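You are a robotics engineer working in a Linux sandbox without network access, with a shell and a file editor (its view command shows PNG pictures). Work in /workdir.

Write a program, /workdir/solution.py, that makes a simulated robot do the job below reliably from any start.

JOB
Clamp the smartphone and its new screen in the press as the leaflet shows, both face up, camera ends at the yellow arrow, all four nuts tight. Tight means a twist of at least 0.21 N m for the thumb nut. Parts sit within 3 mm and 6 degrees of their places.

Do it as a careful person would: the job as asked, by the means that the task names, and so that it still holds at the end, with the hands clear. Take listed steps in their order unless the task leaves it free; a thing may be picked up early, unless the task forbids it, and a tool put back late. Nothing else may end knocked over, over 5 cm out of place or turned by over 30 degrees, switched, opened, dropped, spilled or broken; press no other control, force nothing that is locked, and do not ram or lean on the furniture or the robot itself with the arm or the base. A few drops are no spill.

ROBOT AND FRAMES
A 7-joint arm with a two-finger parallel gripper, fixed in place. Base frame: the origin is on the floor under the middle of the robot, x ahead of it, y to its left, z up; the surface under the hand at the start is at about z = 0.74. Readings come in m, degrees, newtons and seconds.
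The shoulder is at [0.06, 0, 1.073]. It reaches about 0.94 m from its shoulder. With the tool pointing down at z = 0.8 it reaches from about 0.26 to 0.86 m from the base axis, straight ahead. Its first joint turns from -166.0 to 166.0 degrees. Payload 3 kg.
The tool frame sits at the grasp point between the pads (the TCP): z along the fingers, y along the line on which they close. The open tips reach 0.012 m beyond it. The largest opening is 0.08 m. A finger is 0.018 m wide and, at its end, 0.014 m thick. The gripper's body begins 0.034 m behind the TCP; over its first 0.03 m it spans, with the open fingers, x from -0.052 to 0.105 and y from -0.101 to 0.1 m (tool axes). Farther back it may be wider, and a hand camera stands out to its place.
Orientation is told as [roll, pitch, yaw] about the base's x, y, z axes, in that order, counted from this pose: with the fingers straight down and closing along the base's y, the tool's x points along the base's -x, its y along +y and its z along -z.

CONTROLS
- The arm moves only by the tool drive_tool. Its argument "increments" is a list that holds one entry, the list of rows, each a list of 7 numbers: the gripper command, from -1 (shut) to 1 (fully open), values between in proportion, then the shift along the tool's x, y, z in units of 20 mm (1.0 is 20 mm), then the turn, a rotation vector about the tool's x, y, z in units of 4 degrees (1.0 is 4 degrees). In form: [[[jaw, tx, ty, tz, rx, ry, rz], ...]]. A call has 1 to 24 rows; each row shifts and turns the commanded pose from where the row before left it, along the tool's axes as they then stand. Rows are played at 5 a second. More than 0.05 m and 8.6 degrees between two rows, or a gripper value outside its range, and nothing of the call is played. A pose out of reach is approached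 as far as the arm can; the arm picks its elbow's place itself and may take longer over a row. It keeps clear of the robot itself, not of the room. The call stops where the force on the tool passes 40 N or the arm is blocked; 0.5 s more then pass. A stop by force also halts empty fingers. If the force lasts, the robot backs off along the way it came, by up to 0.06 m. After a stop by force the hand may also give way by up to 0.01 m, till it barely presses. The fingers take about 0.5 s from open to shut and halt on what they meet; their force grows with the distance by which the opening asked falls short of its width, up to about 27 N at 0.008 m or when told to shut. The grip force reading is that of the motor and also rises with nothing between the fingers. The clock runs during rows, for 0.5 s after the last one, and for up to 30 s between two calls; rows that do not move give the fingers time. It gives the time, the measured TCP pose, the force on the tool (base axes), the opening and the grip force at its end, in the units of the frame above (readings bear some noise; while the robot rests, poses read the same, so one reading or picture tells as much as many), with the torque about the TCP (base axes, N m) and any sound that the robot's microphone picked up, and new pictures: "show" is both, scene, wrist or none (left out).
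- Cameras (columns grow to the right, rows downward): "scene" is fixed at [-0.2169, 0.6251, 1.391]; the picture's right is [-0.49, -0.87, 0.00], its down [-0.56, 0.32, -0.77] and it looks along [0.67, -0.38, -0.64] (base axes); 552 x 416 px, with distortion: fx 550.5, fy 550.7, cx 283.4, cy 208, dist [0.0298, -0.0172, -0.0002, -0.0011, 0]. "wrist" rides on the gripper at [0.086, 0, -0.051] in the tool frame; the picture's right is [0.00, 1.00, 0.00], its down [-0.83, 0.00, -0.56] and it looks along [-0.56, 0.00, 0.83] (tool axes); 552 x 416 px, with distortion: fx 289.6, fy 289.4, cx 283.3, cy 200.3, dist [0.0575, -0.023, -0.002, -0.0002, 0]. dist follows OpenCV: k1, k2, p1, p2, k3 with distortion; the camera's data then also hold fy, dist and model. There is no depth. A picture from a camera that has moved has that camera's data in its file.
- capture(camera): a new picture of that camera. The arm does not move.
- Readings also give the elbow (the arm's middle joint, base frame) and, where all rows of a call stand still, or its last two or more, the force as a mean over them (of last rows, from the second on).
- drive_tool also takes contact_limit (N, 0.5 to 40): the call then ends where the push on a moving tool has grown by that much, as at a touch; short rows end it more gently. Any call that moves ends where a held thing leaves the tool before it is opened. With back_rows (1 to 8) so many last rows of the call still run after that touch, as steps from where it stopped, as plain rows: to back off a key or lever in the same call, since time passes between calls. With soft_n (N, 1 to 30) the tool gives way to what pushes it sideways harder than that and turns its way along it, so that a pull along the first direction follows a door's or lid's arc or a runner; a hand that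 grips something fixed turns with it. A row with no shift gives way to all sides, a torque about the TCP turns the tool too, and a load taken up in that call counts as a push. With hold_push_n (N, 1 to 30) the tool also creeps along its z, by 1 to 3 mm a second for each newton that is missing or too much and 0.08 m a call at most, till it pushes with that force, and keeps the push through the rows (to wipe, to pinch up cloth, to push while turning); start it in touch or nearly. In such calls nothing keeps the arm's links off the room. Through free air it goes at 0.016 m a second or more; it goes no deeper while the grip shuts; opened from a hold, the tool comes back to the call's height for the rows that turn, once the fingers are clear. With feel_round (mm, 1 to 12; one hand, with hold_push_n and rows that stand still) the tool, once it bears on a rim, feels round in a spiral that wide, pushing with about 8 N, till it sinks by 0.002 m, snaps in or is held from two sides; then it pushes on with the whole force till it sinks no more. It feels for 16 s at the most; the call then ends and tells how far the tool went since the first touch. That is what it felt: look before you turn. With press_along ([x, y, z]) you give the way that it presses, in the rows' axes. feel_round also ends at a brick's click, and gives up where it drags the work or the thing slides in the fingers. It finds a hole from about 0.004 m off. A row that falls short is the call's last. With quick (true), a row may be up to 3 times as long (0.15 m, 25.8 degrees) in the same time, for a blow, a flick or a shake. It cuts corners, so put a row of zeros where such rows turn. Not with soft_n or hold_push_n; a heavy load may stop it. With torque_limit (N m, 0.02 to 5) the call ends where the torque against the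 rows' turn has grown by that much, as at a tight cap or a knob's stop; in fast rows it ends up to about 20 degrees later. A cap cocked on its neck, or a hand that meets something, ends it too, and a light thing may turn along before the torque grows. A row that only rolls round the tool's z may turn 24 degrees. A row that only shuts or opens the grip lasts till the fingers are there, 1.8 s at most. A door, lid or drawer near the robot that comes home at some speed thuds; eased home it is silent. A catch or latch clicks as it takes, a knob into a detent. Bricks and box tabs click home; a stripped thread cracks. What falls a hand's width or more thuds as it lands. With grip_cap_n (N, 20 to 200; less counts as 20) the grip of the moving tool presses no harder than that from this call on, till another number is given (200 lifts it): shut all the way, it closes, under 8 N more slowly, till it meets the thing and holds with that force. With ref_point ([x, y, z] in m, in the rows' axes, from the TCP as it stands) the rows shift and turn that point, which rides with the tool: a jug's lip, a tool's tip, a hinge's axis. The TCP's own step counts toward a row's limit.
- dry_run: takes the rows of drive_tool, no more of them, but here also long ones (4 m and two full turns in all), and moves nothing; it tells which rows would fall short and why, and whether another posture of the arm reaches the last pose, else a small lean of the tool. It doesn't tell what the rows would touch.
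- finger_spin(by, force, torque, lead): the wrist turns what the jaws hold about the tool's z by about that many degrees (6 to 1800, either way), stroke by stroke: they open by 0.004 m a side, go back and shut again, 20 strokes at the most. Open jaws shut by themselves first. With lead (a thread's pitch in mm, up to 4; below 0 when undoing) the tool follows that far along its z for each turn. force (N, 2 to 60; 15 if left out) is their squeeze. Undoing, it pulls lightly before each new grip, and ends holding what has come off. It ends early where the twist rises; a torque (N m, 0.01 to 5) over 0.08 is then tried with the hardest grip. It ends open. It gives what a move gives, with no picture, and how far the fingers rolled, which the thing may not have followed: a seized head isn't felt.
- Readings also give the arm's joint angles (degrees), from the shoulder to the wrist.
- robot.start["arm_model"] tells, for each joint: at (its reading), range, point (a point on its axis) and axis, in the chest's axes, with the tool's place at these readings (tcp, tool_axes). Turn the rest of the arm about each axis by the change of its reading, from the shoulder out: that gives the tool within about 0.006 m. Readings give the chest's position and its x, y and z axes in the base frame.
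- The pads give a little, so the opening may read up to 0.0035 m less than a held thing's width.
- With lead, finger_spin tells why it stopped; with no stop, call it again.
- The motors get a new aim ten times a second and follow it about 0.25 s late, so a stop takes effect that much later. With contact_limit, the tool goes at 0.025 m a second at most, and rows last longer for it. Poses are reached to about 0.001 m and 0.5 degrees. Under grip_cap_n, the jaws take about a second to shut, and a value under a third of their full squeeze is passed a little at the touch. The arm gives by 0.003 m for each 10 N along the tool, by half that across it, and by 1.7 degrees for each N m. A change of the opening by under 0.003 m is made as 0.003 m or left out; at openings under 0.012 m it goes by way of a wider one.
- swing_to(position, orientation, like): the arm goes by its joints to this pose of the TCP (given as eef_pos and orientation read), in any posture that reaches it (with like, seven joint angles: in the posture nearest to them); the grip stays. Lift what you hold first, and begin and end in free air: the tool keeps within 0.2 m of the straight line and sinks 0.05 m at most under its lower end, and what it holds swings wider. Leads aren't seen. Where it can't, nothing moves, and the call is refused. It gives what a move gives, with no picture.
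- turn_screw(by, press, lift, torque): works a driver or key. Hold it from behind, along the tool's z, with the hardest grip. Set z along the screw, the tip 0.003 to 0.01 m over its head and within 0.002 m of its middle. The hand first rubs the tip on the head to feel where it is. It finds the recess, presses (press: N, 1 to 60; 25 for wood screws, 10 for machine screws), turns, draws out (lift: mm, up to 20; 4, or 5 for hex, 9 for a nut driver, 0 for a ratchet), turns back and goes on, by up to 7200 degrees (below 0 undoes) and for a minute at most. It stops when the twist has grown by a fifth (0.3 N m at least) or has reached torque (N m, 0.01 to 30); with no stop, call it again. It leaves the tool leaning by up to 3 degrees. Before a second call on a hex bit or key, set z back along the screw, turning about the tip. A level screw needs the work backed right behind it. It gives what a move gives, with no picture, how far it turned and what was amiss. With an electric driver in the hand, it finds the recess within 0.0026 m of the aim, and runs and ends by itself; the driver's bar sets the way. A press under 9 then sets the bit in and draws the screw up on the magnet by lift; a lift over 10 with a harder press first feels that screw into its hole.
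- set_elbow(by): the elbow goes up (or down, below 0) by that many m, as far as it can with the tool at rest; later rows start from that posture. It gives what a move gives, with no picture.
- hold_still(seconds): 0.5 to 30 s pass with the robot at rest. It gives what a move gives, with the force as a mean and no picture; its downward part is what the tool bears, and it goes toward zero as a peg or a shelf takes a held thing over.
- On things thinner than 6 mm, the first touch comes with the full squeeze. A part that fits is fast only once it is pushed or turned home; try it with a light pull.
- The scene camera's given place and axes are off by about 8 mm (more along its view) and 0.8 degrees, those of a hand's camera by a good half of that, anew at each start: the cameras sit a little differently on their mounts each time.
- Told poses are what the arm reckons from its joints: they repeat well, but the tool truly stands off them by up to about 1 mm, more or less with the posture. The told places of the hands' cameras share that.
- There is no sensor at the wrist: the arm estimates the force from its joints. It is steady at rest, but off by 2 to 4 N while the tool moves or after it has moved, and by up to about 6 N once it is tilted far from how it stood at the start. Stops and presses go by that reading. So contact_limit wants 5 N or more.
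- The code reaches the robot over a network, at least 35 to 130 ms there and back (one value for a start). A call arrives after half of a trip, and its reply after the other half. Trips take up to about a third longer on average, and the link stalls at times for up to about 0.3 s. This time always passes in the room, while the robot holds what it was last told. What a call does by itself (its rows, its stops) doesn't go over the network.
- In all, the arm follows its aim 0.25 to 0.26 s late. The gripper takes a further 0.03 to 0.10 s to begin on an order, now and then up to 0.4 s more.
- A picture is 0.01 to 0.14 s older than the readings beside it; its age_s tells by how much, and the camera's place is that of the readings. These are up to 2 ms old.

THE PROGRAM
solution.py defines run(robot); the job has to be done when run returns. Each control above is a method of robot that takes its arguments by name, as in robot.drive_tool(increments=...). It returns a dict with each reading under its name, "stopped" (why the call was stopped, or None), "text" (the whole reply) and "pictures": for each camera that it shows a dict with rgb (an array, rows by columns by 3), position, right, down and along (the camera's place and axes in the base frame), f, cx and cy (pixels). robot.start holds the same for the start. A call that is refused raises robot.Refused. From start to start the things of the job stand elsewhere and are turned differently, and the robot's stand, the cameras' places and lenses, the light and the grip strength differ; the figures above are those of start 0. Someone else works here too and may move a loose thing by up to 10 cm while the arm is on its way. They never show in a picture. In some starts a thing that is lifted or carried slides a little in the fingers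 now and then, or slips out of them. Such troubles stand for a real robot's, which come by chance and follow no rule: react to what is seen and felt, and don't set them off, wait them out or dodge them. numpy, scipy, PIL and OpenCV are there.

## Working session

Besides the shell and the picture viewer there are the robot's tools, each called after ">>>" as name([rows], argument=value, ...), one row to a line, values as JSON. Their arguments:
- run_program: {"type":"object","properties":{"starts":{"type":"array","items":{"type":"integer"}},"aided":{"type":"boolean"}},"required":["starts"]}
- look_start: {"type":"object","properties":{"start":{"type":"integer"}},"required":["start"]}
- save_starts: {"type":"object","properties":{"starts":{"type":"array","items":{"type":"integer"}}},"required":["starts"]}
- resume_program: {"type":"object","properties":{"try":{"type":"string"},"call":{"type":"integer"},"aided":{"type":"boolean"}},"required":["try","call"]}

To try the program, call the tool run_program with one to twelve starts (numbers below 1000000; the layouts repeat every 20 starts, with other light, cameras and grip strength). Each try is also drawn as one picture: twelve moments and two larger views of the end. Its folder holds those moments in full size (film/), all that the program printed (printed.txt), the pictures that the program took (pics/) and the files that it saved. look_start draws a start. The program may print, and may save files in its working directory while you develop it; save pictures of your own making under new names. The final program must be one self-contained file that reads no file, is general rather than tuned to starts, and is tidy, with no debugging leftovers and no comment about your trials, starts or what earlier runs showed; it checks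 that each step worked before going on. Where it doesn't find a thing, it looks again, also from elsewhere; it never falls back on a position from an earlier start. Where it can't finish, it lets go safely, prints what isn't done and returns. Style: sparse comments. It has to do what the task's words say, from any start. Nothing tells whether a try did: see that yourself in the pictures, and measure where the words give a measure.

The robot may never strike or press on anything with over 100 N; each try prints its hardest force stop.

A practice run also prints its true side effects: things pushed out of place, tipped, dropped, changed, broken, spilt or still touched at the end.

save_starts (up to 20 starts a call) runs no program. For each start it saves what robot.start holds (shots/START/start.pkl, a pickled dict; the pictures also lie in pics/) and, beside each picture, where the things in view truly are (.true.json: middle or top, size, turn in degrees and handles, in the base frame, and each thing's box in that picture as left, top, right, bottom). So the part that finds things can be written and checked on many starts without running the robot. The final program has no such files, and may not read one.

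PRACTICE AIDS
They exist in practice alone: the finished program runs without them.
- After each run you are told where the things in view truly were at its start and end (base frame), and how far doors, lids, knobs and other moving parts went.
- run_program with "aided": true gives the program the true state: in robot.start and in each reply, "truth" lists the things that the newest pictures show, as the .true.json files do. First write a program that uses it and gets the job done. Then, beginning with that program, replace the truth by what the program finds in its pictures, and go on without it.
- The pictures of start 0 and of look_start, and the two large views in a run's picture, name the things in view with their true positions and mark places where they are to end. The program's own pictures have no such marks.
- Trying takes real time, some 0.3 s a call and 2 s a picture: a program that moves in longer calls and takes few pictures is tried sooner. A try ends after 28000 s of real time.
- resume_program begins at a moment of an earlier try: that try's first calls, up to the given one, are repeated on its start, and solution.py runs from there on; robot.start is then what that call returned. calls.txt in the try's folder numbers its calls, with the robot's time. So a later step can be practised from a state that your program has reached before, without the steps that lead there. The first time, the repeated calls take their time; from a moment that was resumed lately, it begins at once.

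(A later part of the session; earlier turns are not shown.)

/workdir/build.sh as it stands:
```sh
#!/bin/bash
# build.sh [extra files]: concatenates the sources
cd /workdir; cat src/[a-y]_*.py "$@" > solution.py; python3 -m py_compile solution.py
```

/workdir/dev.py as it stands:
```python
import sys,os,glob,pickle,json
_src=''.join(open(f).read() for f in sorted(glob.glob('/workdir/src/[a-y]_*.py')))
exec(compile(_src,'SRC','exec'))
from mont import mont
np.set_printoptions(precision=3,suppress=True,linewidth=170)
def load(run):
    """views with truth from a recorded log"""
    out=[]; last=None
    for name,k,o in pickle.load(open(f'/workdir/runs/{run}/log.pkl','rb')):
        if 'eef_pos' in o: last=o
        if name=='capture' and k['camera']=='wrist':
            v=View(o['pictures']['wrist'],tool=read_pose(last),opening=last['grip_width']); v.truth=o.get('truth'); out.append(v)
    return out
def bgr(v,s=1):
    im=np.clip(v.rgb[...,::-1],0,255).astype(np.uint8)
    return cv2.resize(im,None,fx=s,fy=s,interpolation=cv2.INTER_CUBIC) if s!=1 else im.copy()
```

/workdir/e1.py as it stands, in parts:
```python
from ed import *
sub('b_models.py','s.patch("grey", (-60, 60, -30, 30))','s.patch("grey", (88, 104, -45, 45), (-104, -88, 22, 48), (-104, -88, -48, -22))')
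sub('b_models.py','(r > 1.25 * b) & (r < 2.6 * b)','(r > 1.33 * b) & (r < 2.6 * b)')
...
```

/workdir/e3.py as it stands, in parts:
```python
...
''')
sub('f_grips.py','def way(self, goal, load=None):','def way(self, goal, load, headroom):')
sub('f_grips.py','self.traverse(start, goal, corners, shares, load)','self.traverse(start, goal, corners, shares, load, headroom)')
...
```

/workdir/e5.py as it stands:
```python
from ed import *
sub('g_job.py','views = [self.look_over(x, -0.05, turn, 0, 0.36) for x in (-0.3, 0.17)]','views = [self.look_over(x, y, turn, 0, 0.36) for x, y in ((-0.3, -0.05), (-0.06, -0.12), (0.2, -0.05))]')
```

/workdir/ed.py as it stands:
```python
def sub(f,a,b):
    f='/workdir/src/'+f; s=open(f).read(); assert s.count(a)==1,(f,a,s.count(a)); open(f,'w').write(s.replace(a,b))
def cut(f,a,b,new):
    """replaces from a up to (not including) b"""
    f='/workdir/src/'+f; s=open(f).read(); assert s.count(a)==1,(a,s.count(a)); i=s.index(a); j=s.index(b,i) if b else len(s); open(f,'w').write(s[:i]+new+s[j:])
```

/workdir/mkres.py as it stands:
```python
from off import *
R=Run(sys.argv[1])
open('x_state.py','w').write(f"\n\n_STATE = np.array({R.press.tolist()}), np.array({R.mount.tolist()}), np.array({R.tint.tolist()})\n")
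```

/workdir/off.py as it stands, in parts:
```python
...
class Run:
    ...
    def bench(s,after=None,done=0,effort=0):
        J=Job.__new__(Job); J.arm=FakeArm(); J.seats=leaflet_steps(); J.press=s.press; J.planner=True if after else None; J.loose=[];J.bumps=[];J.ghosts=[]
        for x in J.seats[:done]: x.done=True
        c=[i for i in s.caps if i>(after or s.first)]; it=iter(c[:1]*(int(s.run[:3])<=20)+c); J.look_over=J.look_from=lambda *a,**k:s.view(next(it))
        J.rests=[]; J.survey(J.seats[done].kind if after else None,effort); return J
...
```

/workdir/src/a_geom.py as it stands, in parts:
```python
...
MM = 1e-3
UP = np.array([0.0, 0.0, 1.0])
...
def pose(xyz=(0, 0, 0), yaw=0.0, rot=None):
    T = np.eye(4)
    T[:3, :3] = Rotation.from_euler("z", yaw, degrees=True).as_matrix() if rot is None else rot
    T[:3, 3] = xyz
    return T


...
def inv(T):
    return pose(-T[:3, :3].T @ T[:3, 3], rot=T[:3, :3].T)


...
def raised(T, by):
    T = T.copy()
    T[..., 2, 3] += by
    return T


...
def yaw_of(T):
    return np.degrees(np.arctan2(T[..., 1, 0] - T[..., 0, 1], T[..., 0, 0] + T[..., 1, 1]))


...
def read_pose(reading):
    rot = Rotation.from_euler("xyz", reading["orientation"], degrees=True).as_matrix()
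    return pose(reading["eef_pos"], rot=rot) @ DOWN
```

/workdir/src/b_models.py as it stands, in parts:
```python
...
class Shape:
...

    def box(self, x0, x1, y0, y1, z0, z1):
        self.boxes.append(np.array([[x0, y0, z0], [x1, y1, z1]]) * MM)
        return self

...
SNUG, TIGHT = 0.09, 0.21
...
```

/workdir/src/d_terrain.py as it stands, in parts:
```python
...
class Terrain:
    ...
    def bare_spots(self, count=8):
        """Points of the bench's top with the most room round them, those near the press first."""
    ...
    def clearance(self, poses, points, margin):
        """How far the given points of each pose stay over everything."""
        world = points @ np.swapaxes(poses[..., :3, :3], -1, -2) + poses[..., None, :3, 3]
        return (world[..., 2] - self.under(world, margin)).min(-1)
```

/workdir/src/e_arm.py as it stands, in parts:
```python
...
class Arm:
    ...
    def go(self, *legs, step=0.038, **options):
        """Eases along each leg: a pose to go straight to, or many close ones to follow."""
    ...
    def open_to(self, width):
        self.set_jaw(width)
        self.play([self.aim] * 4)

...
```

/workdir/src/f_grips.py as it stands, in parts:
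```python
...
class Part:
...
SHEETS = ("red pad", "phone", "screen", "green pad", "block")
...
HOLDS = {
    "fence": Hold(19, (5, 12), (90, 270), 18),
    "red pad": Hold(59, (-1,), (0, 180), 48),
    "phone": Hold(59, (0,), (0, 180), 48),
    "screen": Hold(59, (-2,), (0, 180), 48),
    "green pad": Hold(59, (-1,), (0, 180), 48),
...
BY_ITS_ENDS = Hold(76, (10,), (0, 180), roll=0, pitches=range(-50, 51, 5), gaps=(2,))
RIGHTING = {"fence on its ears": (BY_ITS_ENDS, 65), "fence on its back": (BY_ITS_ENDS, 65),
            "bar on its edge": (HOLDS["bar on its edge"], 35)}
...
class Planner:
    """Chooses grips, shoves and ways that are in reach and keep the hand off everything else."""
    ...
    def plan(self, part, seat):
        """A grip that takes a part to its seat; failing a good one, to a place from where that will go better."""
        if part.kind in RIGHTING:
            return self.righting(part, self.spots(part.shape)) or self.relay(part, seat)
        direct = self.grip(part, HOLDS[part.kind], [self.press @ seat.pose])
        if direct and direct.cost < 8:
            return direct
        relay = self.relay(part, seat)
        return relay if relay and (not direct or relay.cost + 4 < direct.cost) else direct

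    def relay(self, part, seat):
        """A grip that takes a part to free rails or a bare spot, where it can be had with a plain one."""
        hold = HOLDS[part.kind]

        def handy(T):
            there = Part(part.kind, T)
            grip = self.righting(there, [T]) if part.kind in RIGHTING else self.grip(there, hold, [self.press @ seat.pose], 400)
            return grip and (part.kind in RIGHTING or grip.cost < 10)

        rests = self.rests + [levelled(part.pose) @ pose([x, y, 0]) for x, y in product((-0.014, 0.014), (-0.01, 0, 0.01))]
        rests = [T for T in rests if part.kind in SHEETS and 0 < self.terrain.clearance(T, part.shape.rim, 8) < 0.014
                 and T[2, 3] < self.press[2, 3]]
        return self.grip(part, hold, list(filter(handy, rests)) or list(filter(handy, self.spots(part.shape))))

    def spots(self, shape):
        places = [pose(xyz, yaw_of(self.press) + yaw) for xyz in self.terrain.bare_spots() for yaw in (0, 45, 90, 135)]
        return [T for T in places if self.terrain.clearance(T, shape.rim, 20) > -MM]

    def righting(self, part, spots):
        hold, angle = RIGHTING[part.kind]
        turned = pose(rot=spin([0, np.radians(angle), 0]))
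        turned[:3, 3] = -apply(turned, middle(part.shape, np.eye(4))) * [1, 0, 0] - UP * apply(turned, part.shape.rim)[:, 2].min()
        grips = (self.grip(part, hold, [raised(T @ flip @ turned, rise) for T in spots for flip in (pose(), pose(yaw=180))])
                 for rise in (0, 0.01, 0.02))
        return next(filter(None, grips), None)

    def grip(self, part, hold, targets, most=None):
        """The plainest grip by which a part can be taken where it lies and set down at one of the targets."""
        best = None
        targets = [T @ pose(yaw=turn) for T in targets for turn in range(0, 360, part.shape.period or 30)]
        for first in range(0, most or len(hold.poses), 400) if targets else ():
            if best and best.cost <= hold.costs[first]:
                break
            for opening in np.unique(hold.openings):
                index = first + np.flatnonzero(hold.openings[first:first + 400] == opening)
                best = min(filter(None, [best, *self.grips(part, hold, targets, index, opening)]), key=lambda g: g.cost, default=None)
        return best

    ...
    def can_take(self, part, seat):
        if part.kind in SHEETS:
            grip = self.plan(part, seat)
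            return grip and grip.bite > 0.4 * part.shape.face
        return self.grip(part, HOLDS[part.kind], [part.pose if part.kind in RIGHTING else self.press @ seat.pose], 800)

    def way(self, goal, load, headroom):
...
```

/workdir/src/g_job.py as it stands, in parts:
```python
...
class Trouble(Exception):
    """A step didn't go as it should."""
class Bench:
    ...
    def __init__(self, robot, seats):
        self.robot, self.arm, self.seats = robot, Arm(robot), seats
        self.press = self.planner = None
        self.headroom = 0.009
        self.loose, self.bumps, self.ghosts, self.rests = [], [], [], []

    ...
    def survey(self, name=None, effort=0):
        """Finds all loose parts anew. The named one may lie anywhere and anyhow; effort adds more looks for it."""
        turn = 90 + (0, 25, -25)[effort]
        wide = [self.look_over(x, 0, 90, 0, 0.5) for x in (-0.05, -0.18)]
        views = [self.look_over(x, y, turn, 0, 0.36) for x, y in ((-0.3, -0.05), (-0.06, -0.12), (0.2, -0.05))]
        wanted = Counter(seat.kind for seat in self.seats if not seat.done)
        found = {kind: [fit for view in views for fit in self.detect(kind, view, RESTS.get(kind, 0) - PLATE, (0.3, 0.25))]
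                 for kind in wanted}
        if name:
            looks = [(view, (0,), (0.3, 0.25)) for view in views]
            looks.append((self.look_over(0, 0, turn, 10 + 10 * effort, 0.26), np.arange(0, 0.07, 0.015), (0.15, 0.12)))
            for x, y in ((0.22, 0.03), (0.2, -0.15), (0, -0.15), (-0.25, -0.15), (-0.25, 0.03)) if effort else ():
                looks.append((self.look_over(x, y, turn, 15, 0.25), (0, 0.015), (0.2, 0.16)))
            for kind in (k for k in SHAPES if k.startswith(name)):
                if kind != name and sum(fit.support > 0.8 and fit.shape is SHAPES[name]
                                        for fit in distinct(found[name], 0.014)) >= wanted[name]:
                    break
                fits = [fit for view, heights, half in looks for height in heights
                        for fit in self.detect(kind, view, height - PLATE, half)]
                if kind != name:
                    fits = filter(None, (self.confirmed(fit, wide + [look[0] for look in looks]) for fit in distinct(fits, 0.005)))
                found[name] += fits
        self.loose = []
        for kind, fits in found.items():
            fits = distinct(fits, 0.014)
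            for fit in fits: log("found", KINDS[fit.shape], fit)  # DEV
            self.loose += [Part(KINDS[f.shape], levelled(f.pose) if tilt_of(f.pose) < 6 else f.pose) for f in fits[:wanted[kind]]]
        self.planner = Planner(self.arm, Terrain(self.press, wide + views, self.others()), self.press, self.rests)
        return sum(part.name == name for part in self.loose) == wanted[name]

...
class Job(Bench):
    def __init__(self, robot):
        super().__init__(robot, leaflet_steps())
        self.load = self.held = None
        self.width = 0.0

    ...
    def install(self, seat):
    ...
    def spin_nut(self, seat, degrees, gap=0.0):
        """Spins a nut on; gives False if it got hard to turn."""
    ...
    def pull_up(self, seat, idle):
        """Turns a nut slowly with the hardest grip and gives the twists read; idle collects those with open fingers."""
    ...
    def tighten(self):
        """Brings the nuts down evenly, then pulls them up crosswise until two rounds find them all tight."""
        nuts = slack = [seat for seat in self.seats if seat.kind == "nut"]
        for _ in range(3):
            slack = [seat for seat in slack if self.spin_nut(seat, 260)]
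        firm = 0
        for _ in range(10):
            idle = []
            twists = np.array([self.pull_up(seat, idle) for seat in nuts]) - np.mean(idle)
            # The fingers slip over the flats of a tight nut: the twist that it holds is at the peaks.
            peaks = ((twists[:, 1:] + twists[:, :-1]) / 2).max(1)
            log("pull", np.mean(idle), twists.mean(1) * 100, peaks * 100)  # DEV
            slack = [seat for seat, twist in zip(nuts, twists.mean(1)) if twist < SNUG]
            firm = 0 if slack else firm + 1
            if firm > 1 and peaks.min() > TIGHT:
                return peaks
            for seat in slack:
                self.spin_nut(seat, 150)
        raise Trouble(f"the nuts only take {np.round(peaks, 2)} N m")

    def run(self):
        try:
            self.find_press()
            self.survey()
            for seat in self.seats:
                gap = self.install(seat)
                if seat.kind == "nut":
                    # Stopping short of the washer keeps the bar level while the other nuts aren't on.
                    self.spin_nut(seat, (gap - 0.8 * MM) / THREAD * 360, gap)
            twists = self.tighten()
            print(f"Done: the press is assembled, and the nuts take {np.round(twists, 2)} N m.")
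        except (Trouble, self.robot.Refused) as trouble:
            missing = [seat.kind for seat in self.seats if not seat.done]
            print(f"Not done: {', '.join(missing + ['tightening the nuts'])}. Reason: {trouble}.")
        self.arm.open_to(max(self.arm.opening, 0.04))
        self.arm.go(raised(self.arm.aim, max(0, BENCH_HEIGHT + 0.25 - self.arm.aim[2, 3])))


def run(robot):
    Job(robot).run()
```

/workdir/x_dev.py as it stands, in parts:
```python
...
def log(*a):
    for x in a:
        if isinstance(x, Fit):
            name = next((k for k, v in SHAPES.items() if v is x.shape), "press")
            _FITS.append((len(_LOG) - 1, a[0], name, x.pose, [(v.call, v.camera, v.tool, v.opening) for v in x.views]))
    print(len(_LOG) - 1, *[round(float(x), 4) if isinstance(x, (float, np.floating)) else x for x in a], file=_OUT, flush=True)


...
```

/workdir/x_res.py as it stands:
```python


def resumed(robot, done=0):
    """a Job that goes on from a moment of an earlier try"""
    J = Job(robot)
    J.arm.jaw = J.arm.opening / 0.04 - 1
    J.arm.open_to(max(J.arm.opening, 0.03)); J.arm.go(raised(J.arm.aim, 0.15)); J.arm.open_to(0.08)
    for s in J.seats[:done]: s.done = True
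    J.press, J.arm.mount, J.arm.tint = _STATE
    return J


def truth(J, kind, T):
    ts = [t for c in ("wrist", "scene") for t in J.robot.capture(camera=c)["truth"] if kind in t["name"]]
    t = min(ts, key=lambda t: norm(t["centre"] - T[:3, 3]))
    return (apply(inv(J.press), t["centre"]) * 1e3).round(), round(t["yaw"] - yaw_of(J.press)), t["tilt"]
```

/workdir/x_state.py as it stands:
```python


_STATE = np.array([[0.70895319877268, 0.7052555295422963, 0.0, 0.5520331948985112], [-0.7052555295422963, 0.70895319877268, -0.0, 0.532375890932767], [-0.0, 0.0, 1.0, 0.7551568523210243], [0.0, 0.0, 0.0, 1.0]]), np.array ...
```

>>> resume_program(try="025_start59", call=723, aided=true)

```text
start 59: the program ran to its end; ended at 1868 s after 170 calls; force stops 0; side effects: none; picture: runs/027_start59/film.png
truly, at the start (base frame, m): end fence middle [0.133, 0.637, 0.75], turned 45.0 degrees; end fence middle [0.42, 0.339, 0.75], turned -138.0 degrees; red silicone pad middle [0.422, 0.717, 0.753], turned -45.0 degrees; open smartphone middle [0.359, 0.654, 0.754], turned -45.0 degrees; new screen middle [0.296, 0.591, 0.752], turned -45.0 degrees; green foam pad middle [0.786, 0.41, 0.753], turned -43.0 degrees; pressure block middle [0.726, 0.344, 0.755], turned -43.0 degrees; clamp bar middle [0.463, 0.395, 0.745], turned 54.0 degrees; clamp bar middle [0.466, 0.483, 0.745], turned -151.0 degrees; washer middle [0.194, 0.577, 0.752], turned -45.0 degrees; washer middle [0.223, 0.548, 0.752], turned -45.0 degrees; washer middle [0.253, 0.518, 0.752], turned -45.0 degrees; washer middle [0.283, 0.488, 0.752], turned -45.0 degrees; thumb nut middle [0.522, 0.407, 0.747], turned -132.0 degrees; thumb nut middle [0.666, 0.267, 0.751],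 turned -25.0 degrees; thumb nut middle [0.562, 0.345, 0.747], turned -64.0 degrees
truly, at the end (base frame, m): end fence middle [0.6, 0.485, 0.766], turned -45.0 degrees; end fence middle [0.505, 0.579, 0.766], turned 135.0 degrees; red silicone pad middle [0.552, 0.532, 0.757], turned -45.0 degrees; open smartphone middle [0.552, 0.533, 0.762], turned -45.0 degrees; new screen middle [0.551, 0.532, 0.766], turned -45.0 degrees; green foam pad middle [0.551, 0.532, 0.769], turned -45.0 degrees; pressure block middle [0.552, 0.533, 0.775], turned -45.0 degrees; clamp bar middle [0.526, 0.559, 0.784], turned -45.0 degrees; clamp bar middle [0.579, 0.505, 0.785], turned 135.0 degrees; thumb nut middle [0.615, 0.54, 0.798], turned 146.0 degrees; thumb nut middle [0.561, 0.594, 0.798], turned 165.0 degrees; thumb nut middle [0.544, 0.47, 0.799], turned -63.0 degrees; thumb nut middle [0.491, 0.523, 0.798], turned -60.0 degrees; leaflet middle [0.726, 0.705, 0.873], turned -42.0 degrees; parts mat middle [0.333, 0.627, 0.745], turned -45.0 degrees; parts mat middle [0.701, 0.317, 0.745], turned -43.0 degrees
troubles: []
calls 171 real 455 robot 1868.2
```

```bash
cd /workdir; cut -c1-150 runs/027_start59/dev.txt
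```

```text
18 yaws [-60.0, -63.0, 166.0, 146.0]
25 stroke 8 True None 0.0272
32 stroke 8 True None 0.0272
39 stroke 8 True None 0.027
46 stroke 8 True None 0.027
51 yaws [-60.0, -63.0, 165.0, 146.0]
61 stroke 23.5 True None 0.0272
69 stroke 23.5 True None 0.0272
77 stroke 23.5 True None 0.0272
87 stroke 23.5 True None 0.0268
92 yaws [-60.0, -63.0, 165.0, 146.0]
100 stroke 23.5 True None 0.0272
108 stroke 23.5 True None 0.0272
117 stroke 23.5 True None 0.0272
125 stroke 23.5 True None 0.0272
130 yaws [-60.0, -63.0, 165.0, 146.0]
137 stroke 25 True None 0.0268
146 stroke 25 True None 0.0272
156 stroke 25 True None 0.0272
165 stroke 25 True None 0.0272
170 yaws [-60.0, -63.0, 165.0, 146.0]
```

```bash
cd /workdir && cat > e6.py <<'E'
from ed import *
cut('g_job.py','        firm = 0\n','    def run(self)','''        peaks = []
        for _ in range(10):
            idle = []
            twists = np.array([self.pull_up(seat, idle) for seat in nuts]) - np.mean(idle)
            slack = [seat for seat, twist in zip(nuts, twists.mean(1)) if twist < SNUG]
            # The fingers slip over a flat of a tight nut every sixth step: the twist that it holds is at the peaks.
            peak = twists[:, 2:].reshape(4, -1, 6).mean(1).max(1)
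            log("pull", np.mean(idle), twists.mean(1) * 100, peak * 100)  # DEV
            peaks = [] if slack else peaks + [peak]
            if len(peaks) > 1 and np.mean(peaks, 0).min() > TIGHT:
                return np.mean(peaks, 0)
            for seat in slack:
                self.spin_nut(seat, 150)
        raise Trouble(f"the nuts only take {np.round(peak, 2)} N m")

''')
E
python3 e6.py; cat > x_rec.py <<'E'


def dev_main(robot):
    J = resumed(robot, _DONE)
    seat = J.seats[_DONE]
    any(J.survey(seat.kind, e) for e in range(3))
    try:
        for seat in J.seats[_DONE:_DONE + _COUNT]: log("installed", J.install(seat))
    except Trouble as t: print("gave up", t)
E
cat > rec.sh <<'E'
#!/bin/bash
# rec.sh RUN done count
cd /workdir; python3 mkres.py $1; echo "_DONE, _COUNT = $2, $3" >> x_state.py; ./build.sh x_dev.py x_state.py x_res.py ${4:-x_rec.py}
E
chmod +x rec.sh; ./rec.sh 021_start69 1 1; for d in runs/0{15,16,20,21,24,25}_*; do grep -E " shut " $d/dev.txt | head -1 | awk '{printf "%s ",$4}'; done
```

```text
27.0 31.0 26.6 22.3 22.3 32.0 28.0 42.0 23.5 36.9 34.3 41.3 45.8 36.2 29.6 36.1 43.2 39.3 22.7 31.0 45.3 36.5 39.4 23.0 22.8 31.7 25.2 35.0 
```

>>> resume_program(try="021_start69", call=50, aided=true)

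```text
start 69: the program ran to its end; ended at 284 s after 81 calls; force stops 0; side effects: none; picture: runs/028_start69/film.png
truly, at the start (base frame, m): end fence middle [0.587, -0.004, 0.75], turned 82.0 degrees; end fence middle [0.557, -0.195, 0.75], turned -67.0 degrees; red silicone pad middle [0.805, 0.127, 0.753], turned -90.0 degrees; open smartphone middle [0.716, 0.128, 0.754], turned -90.0 degrees; new screen middle [0.627, 0.128, 0.752], turned -90.0 degrees; green foam pad middle [0.783, -0.35, 0.753], turned -90.0 degrees; pressure block middle [0.694, -0.35, 0.755], turned -90.0 degrees; clamp bar middle [0.479, 0.004, 0.745], turned 4.0 degrees; clamp bar middle [0.542, -0.09, 0.745], turned 91.0 degrees; washer middle [0.545, 0.192, 0.752], turned -90.0 degrees; washer middle [0.545, 0.15, 0.752], turned -90.0 degrees; washer middle [0.545, 0.108, 0.752], turned -90.0 degrees; washer middle [0.545, 0.066, 0.752], turned -90.0 degrees; thumb nut middle [0.588, -0.333, 0.751], turned 73.0 degrees; thumb nut middle [0.605, -0.384, 0.751], turned -90.0 degrees; thumb nut middle [0.487, -0.305, 0.75], turned 133.0 degrees
truly, at the end (base frame, m): end fence middle [0.718, -0.049, 0.766], turned 90.0 degrees; end fence middle [0.717, -0.182, 0.766], turned -90.0 degrees; red silicone pad middle [0.805, 0.127, 0.753], turned -90.0 degrees; open smartphone middle [0.716, 0.128, 0.754], turned -90.0 degrees; new screen middle [0.627, 0.128, 0.752], turned -90.0 degrees; green foam pad middle [0.783, -0.35, 0.753], turned -90.0 degrees; pressure block middle [0.694, -0.35, 0.755], turned -90.0 degrees; clamp bar middle [0.479, 0.004, 0.745], turned 4.0 degrees; clamp bar middle [0.542, -0.09, 0.745], turned 91.0 degrees; washer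 middle [0.545, 0.192, 0.752], turned -90.0 degrees; washer middle [0.545, 0.15, 0.752], turned -90.0 degrees; washer middle [0.545, 0.108, 0.752], turned -90.0 degrees; washer middle [0.545, 0.066, 0.752], turned -90.0 degrees; thumb nut middle [0.588, -0.333, 0.751], turned 73.0 degrees; thumb nut middle [0.605, -0.384, 0.751], turned -90.0 degrees; thumb nut middle [0.487, -0.305, 0.75], turned 133.0 degrees
troubles: [['47', "the fence isn't where it was"]]
calls 82 real 200 robot 283.7
```

```bash
cd /workdir; grep -vE "found (red|phone|screen|green|block|bar|washer|nut)" runs/028_start69/dev.txt | cut -c1-150 | head -70
```

```text
16 found fence on its ears <[ 645.8 -172.   751.3] yaw 67.8 tilt 14.5 sup 0.91 shown 1.00 paint 1.00>
18 look <[ 644.5 -172.8  749.8] yaw 67.2 tilt 14.1 sup 0.99 shown 1.00 paint 1.00>
20 look <[ 644.6 -172.6  749.7] yaw 67.4 tilt 13.8 sup 0.96 shown 1.00 paint 1.00>
20 == fence on its ears [   6.3   80.    21.3   15.    -3.1   -0.    21.6   99.  -220.    -6.9]
23 down None [-0.25 -0.09 -0.06 -1.77  2.26 -0.46]
24 shut 0.0759 30.7 [-0.15 -0.09  0.14 -1.77  2.26 -0.46]
25 held <[ 642.9 -172.4  750. ] yaw 66.4 tilt 13.9 sup 0.91 shown 0.93 paint 1.00> 0.0759 [ 0.26  1.53 -0.77  6.13 10.43 15.79]
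27 held <[ 495.3 -213.   765.1] yaw 44.7 tilt 65.2 sup 0.61 shown 0.91 paint 1.00> 0.0759 [-0.49  1.47  0.31 -4.84  3.99 -0.26]
27 slid <[ 497.1 -212.1  758.1] yaw 43.3 tilt 64.5 sup 0.62 shown 0.91 paint 1.00> [-7.07  0.72  3.36  8.23 -8.85 25.22]
42 found fence <[ 513.7 -201.9  741.3] yaw -135.1 tilt 0.6 sup 0.81 shown 1.00 paint 1.00>
45 look <[ 512.4 -202.7  741.2] yaw -135.1 tilt 0.5 sup 0.87 shown 1.00 paint 1.00>
47 look <[ 512.4 -202.7  741.2] yaw -135.1 tilt 0.5 sup 0.00 shown 1.00 paint 1.00>
47 TROUBLE the fence isn't where it was
59 found fence <[ 593.8 -175.9  741.5] yaw -139.6 tilt 0.9 sup 0.89 shown 0.85 paint 1.00>
62 look <[ 593.2 -176.6  741.5] yaw -139.7 tilt 0.3 sup 0.88 shown 1.00 paint 1.00>
64 look <[ 592.9 -176.8  741.2] yaw -139.6 tilt 0.3 sup 0.86 shown 1.00 paint 1.00>
64 == fence [ 1.6 31.  15.   0.  -0.  -6.  17.  72.   0.   0. ]
67 down None [-0.18 -0.1   0.36  2.66  2.26 -0.97]
68 shut 0.0185 30.7 [-0.28 -0.1   0.46  2.66  2.26 -0.97]
69 held <[ 591.8 -177.6  741. ] yaw -139.5 tilt 0.6 sup 0.82 shown 0.77 paint 1.00> 0.0185 [-0.01  1.34  0.22 -9.66 -0.77 -1.67]
72 held <[ 717.3 -186.7  783.8] yaw 90.0 tilt 0.4 sup 0.75 shown 0.77 paint 1.00> 0.0185 [ 0.09  0.11 -0.5   0.49 -1.52  1.19]
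72 press <[ 717.9 -114.4  757. ] yaw -90.3 tilt 0.1 sup 0.65 shown 0.28 paint 1.00> [ 0.71  0.33  0.19  1.17 -0.75 -1.07]
78 set 0.0007 [-0.15  0.03  0.71 -0.76 -5.04  3.15] True
81 seated <[ 717.4 -186.6  757.9] yaw 89.8 tilt 0.8 sup 0.88 shown 1.00 paint 1.00> [ 0.44  0.04  1.06 14.06  0.92  0.42]
81 installed 0.0007
```

```bash
cd /workdir && python3 - <<'E'
import pickle
L,F=pickle.load(open('runs/028_start69/log.pkl','rb'))
for i in (5,42,81): print([t for t in L[i][2]['truth'] if 'fence' in t['name']][-2:])
E
grep -E "^1(0|1|2|3|4)[0-9] " runs/021_start54/dev.txt | grep -E "TROUBLE|==" | cut -c1-140;  ./rec.sh 021_start54 4 1
```

```text
[{'name': 'end fence', 'centre': [0.718, -0.049, 0.766], 'size': [0.031, 0.076, 0.02], 'yaw': 90.0, 'tilt': 0, 'foot_top_z': [0.756, 0.776]}, {'name': 'end fence', 'centre': [0.642, -0.172, 0.764], 'size': [0.031, 0.076, 0.02], 'yaw': 158.0, 'tilt': 90, 'foot_top_z': [0.74, 0.788]}]
[{'name': 'end fence', 'centre': [0.718, -0.049, 0.766], 'size': [0.031, 0.076, 0.02], 'yaw': 90.0, 'tilt': 0, 'foot_top_z': [0.756, 0.776]}, {'name': 'end fence', 'centre': [0.508, -0.207, 0.75], 'size': [0.031, 0.076, 0.02], 'yaw': 45.0, 'tilt': 180, 'foot_top_z': [0.74, 0.76]}]
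[{'name': 'end fence', 'centre': [0.718, -0.049, 0.766], 'size': [0.031, 0.076, 0.02], 'yaw': 90.0, 'tilt': 0, 'foot_top_z': [0.756, 0.776]}, {'name': 'end fence', 'centre': [0.717, -0.182, 0.766], 'size': [0.031, 0.076, 0.02], 'yaw': -90.0, 'tilt': 180, 'foot_top_z': [0.756, 0.776]}]
113 == screen [ 0.24 71.    4.    0.    0.    0.   10.  ]
123 TROUBLE the arm stopped on its way (stopped in row 16: the held thing left the tool; the commanded pose is now the measured one)
135 == screen [ 1.11 71.    2.41  0.    0.    0.   11.59]
145 TROUBLE the screen wasn't gripped
```

>>> resume_program(try="021_start54", call=123, aided=true)

```text
start 54: the program ran to its end; ended at 272 s after 46 calls; force stops 0; side effects: none; picture: runs/029_start54/film.png
truly, at the start (base frame, m): end fence middle [0.144, 0.648, 0.75], turned 90.0 degrees; end fence middle [0.443, 0.267, 0.75], turned -45.0 degrees; red silicone pad middle [0.373, 0.645, 0.753], turned -50.0 degrees; open smartphone middle [0.305, 0.587, 0.754], turned -50.0 degrees; new screen middle [0.237, 0.529, 0.752], turned -50.0 degrees; green foam pad middle [0.672, 0.338, 0.753], turned -45.0 degrees; pressure block middle [0.609, 0.275, 0.755], turned -45.0 degrees; clamp bar middle [0.312, 0.308, 0.745], turned 60.0 degrees; clamp bar middle [0.389, 0.346, 0.745], turned 28.0 degrees; washer middle [0.134, 0.524, 0.752], turned -50.0 degrees; washer middle [0.161, 0.492, 0.752], turned -50.0 degrees; washer middle [0.189, 0.46, 0.752], turned -50.0 degrees; washer middle [0.216, 0.428, 0.752], turned -50.0 degrees; thumb nut middle [0.492, 0.247, 0.751], turned 122.0 degrees; thumb nut middle [0.592, 0.204, 0.751], turned 134.0 degrees; thumb nut middle [0.435, 0.173, 0.751], turned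 1.0 degrees
truly, at the end (base frame, m): end fence middle [0.529, 0.414, 0.766], turned -44.0 degrees; end fence middle [0.435, 0.509, 0.766], turned 135.0 degrees; red silicone pad middle [0.482, 0.462, 0.758], turned -45.0 degrees; open smartphone middle [0.482, 0.461, 0.763], turned -45.0 degrees; new screen middle [0.483, 0.461, 0.768], turned -45.0 degrees; green foam pad middle [0.672, 0.338, 0.753], turned -45.0 degrees; pressure block middle [0.609, 0.275, 0.755], turned -45.0 degrees; clamp bar middle [0.312, 0.308, 0.745], turned 60.0 degrees; clamp bar middle [0.389, 0.346, 0.745], turned 28.0 degrees; washer middle [0.134, 0.524, 0.752], turned -50.0 degrees; washer middle [0.161, 0.492, 0.752], turned -50.0 degrees; washer middle [0.189, 0.46, 0.752], turned -50.0 degrees; washer middle [0.216, 0.428, 0.752], turned -50.0 degrees; thumb nut middle [0.492, 0.247, 0.751], turned 122.0 degrees; thumb nut middle [0.592, 0.204, 0.751], turned 134.0 degrees; thumb nut middle [0.435, 0.173, 0.751], turned 1.0 degrees
troubles: [['30', 'the arm stopped on its way (stopped in row 10: th']]
calls 47 real 71 robot 272.2
```

```bash
cd /workdir && grep -vE "found (red|phone|fence|green|block|bar|washer|nut)" runs/029_start54/dev.txt | cut -c1-150 | head -50
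```

```text
16 found screen <[434.8 514.6 777.8] yaw -44.7 tilt 0.8 sup 0.76 shown 1.00 paint 1.00>
18 look <[434.7 514.3 777.5] yaw -44.8 tilt 0.7 sup 0.79 shown 1.00 paint 1.00>
20 look <[434.4 514.7 777.5] yaw -44.8 tilt 0.2 sup 0.77 shown 1.00 paint 1.00>
20 == screen [ 4.6 71.   2.3  0.   0.   0.  11.7 -0.   0.  11. ]
26 down stopped in row 4: the force on the tool  [-0.44  0.75 -0.28  0.    0.    0.63]
28 shut 0.0577 36.0 [-0.34  0.65 -0.38  0.    0.    0.63]
29 held <[434.7 514.5 778. ] yaw -44.9 tilt 0.2 sup 0.88 shown 0.93 paint 1.00> 0.0577 [ 0.31 -0.08 -0.44  2.47 -3.1   1.35]
30 TROUBLE the arm stopped on its way (stopped in row 10: the held thing left the tool; the commanded pose is now the measured one)
44 found screen <[483.  461.6 767.6] yaw -44.8 tilt 2.0 sup 0.75 shown 1.00 paint 1.00>
46 seated <[483.  461.5 768.3] yaw -44.8 tilt 1.2 sup 0.79 shown 1.00 paint 1.00> [ 1.05 -0.16  0.63 19.97  7.25  2.15]
46 installed 0.0
```

```bash
cd /workdir && cat > e7.py <<'E'
from ed import *
sub('f_grips.py','"fence on its ears": (BY_ITS_ENDS, 65)','"fence on its ears": (BY_ITS_ENDS, -65)')
sub('f_grips.py','''        grips = (self.grip(part, hold, [raised(T @ flip @ turned, rise) for T in spots for flip in (pose(), pose(yaw=180))])
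                 for rise in (0, 0.01, 0.02))
''','''        grips = (self.grip(part, hold, [raised(T @ turned, rise) for T in part.shape.alike(spots)]) for rise in (0, 0.01, 0.02))
''')
sub('f_grips.py','''        targets = [T @ pose(yaw=turn) for T in targets for turn in range(0, 360, part.shape.period or 30)]
''','')
sub('b_models.py','''    def box(self''','''    def alike(self, poses):
        """The poses with all their turns that look the same."""
        return [T @ pose(yaw=turn) for T in poses for turn in range(0, 360, self.period or 30)]

    def box(self''')
sub('f_grips.py','direct = self.grip(part, HOLDS[part.kind], [self.press @ seat.pose])','direct = self.direct(part, seat)')
sub('f_grips.py','''    def relay(self''','''    def direct(self, part, seat, most=None):
        return self.grip(part, HOLDS[part.kind], part.shape.alike([self.press @ seat.pose]), most)

    def relay(self''')
sub('f_grips.py','''        hold = HOLDS[part.kind]

        def handy(T):
            there = Part(part.kind, T)
            grip = self.righting(there, [T]) if part.kind in RIGHTING else self.grip(there, hold, [self.press @ seat.pose], 400)
            return grip and (part.kind in RIGHTING or grip.cost < 10)
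''','''        def handy(places):
            parts = [Part(part.kind, T) for T in part.shape.alike(places)]
            if part.kind in RIGHTING:
                return [p.pose for p in parts if self.righting(p, [p.pose])]
            return [p.pose for p in parts if getattr(self.direct(p, seat, 400), "cost", np.inf) < 10]
''')
sub('f_grips.py','self.grip(part, hold, list(filter(handy, rests)) or list(filter(handy, self.spots(part.shape))))','self.grip(part, HOLDS[part.kind], handy(rests) or handy(self.spots(part.shape)))')
sub('f_grips.py','''        return self.grip(part, HOLDS[part.kind], [part.pose if part.kind in RIGHTING else self.press @ seat.pose], 800)
''','''        return self.grip(part, HOLDS[part.kind], [part.pose], 800) if part.kind in RIGHTING else self.direct(part, seat, 800)
''')
sub('f_grips.py','''        places = [pose(xyz, yaw_of(self.press) + yaw) for xyz in self.terrain.bare_spots() for yaw in (0, 45, 90, 135)]
        return [T for T in places if self.terrain.clearance(T, shape.rim, 20) > -MM]
''','''        places = [pose(xyz, yaw_of(self.press) + yaw)
                  for xyz in self.terrain.bare_spots() for yaw in range(0, shape.period or 1, 45)]
        return [T for T in places if self.terrain.clearance(T, shape.rim, 20) > -MM][:12]
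''')
sub('g_job.py','''        self.planner = Planner(self.arm''','''        for part in self.loose:
            # A fallen part most likely still points as it did in the fingers, which tells where its top is.
            if part.kind in RIGHTING and part.pose[:3, 1] @ self.released[:3, 1] < 0:
                part.pose = part.pose @ pose(yaw=180)
        self.planner = Planner(self.arm''')
sub('g_job.py','        self.headroom = 0.009\n','        self.headroom, self.released = 0.009, np.eye(4)\n')
sub('g_job.py','''        self.load = self.held = None
        self.arm.go(raised(self.arm.aim, rise))''','''        self.released, self.load = self.arm.pose @ self.held, None
        self.arm.go(raised(self.arm.aim, rise))''')
E
python3 e7.py; cat > t22.py <<'E'
from off import *
R=Run('021_start69'); f=[f for f in R.F if f[1]=='held' and f[0]<50][-1]
held=inv(f[4][0][2])@f[3]; rel=read_pose(R.L[50][2])@held
print('released yaw',yaw_of(rel),'y',rel[:3,1]); open('x_extra.py','w').write(f"\n_REL = np.array({rel.tolist()})\n")
E
python3 t22.py; sed -i 's/    seat = J.seats\[_DONE\]/    seat = J.seats[_DONE]; J.released = globals().get("_REL", np.eye(4))/' x_rec.py; ./rec.sh 021_start69 1 1 "x_extra.py x_rec.py"; sed -i 's/J.ghosts=\[\]/J.ghosts=[];J.released=np.eye(4)/' off.py
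```

```text
released yaw 89.85885314521677 y [-1.     0.002  0.001]
```

>>> resume_program(try="021_start69", call=50, aided=true)

```text
start 69: the program ran to its end; ended at 310 s after 79 calls; force stops 0; side effects: none; picture: runs/030_start69/film.png
truly, at the start (base frame, m): end fence middle [0.587, -0.004, 0.75], turned 82.0 degrees; end fence middle [0.557, -0.195, 0.75], turned -67.0 degrees; red silicone pad middle [0.805, 0.127, 0.753], turned -90.0 degrees; open smartphone middle [0.716, 0.128, 0.754], turned -90.0 degrees; new screen middle [0.627, 0.128, 0.752], turned -90.0 degrees; green foam pad middle [0.783, -0.35, 0.753], turned -90.0 degrees; pressure block middle [0.694, -0.35, 0.755], turned -90.0 degrees; clamp bar middle [0.479, 0.004, 0.745], turned 4.0 degrees; clamp bar middle [0.542, -0.09, 0.745], turned 91.0 degrees; washer middle [0.545, 0.192, 0.752], turned -90.0 degrees; washer middle [0.545, 0.15, 0.752], turned -90.0 degrees; washer middle [0.545, 0.108, 0.752], turned -90.0 degrees; washer middle [0.545, 0.066, 0.752], turned -90.0 degrees; thumb nut middle [0.588, -0.333, 0.751], turned 73.0 degrees; thumb nut middle [0.605, -0.384, 0.751], turned -90.0 degrees; thumb nut middle [0.487, -0.305, 0.75], turned 133.0 degrees
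truly, at the end (base frame, m): end fence middle [0.718, -0.049, 0.766], turned 90.0 degrees; end fence middle [0.717, -0.182, 0.766], turned -90.0 degrees; red silicone pad middle [0.805, 0.127, 0.753], turned -90.0 degrees; open smartphone middle [0.716, 0.128, 0.754], turned -90.0 degrees; new screen middle [0.627, 0.128, 0.752], turned -90.0 degrees; green foam pad middle [0.783, -0.35, 0.753], turned -90.0 degrees; pressure block middle [0.694, -0.35, 0.755], turned -90.0 degrees; clamp bar middle [0.479, 0.004, 0.745], turned 4.0 degrees; clamp bar middle [0.542, -0.09, 0.745], turned 91.0 degrees; washer middle [0.545, 0.192, 0.752], turned -90.0 degrees; washer middle [0.545, 0.15, 0.752], turned -90.0 degrees; washer middle [0.545, 0.108, 0.752], turned -90.0 degrees; washer middle [0.545, 0.066, 0.752], turned -90.0 degrees; thumb nut middle [0.588, -0.333, 0.751], turned 73.0 degrees; thumb nut middle [0.605, -0.384, 0.751], turned -90.0 degrees; thumb nut middle [0.487, -0.305, 0.75], turned 133.0 degrees
troubles: [['47', "the fence isn't where it was"]]
calls 80 real 245 robot 310.0
```

```bash
cd /workdir && grep -E "==|TROUBLE|found fence|installed" runs/030_start69/dev.txt | cut -c1-150 | head -30; python3 - <<'E'
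import pickle
L,F=pickle.load(open('runs/030_start69/log.pkl','rb'))
print([t for t in L[-1][2]['truth'] if 'fence' in t['name']][-2:])
E
```

```text
16 found fence on its ears <[ 644.2 -172.2  751.7] yaw 66.9 tilt 12.0 sup 0.92 shown 1.00 paint 1.00>
20 == fence on its ears [   6.2   80.    21.3    5.    -1.     0.    22.    39.  -207.    13.1]
43 found fence <[ 539.2 -174.7  741.7] yaw 158.0 tilt 0.4 sup 0.85 shown 1.00 paint 1.00>
47 TROUBLE the fence isn't where it was
59 found fence <[ 620.6 -150.3  742.4] yaw 157.5 tilt 0.6 sup 0.87 shown 1.00 paint 1.00>
59 found fence <[ 628.2 -151.2  748.8] yaw -23.6 tilt 20.1 sup 0.74 shown 1.00 paint 1.00>
63 == fence [ 1.8 31.  15.   0.   0.  18.  17.  72.   0.   0. ]
79 installed 0.0005
[{'name': 'end fence', 'centre': [0.718, -0.049, 0.766], 'size': [0.031, 0.076, 0.02], 'yaw': 90.0, 'tilt': 0, 'foot_top_z': [0.756, 0.776]}, {'name': 'end fence', 'centre': [0.717, -0.182, 0.766], 'size': [0.031, 0.076, 0.02], 'yaw': -90.0, 'tilt': 0, 'foot_top_z': [0.756, 0.776]}]
```

```bash
cd /workdir && cat > x_drop.py <<'E'


def dev_main(robot):
    Job.tighten = lambda s: 0
    Job.spin_nut = lambda s, *a: True
    J = Job(robot)
    rng = np.random.default_rng(int(robot.start["pictures"]["wrist"]["f"] * 1e4))
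    play, carry, install = J.arm.play, J.carry, J.install
    state = dict(due=False, on=False)

    def play2(poses, **o):
        if not state["on"] or len(poses) < 6:
            return play(poses, **o)
        state["on"] = state["due"] = False
        k = int(rng.integers(max(3, len(poses) // 4), len(poses) + 1))
        if not play(poses[:k], **o):
            return False
        where = inv(J.press) @ J.arm.pose @ J.held
        J.arm.open_to(J.arm.opening + 0.008); J.arm.open_to(max(J.width - 0.012, 0)) if J.load.kind not in SHEETS and where[2, 3] > 0.03 else None
        J.arm.opening = 0.0; J.arm.stopped = "test drop"
        log("DROP", J.load.kind, where[:3, 3] * 1e3)
        return False

    def carry2(part, T):
        state["on"] = state["due"]
        try: carry(part, T)
        finally: state["on"] = False

    def install2(seat):
        state["due"] = any(seat.kind.startswith(k) for k in _KINDS) and rng.random() < _SHARE
        try:
            return install(seat)
        except Trouble as t:
            log("GAVE UP", seat.kind, t); print("GAVE UP", seat.kind, len(_LOG), t)
            if seat.kind not in ("washer", "nut"): raise
            seat.done = True
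            return 0

    J.arm.play, J.carry, J.install = play2, carry2, install2
    J.run()
E
echo '
_KINDS, _SHARE = ("",), 0.75' > x_extra.py; ./build.sh x_dev.py x_extra.py x_drop.py
```

```text
(no output)
```

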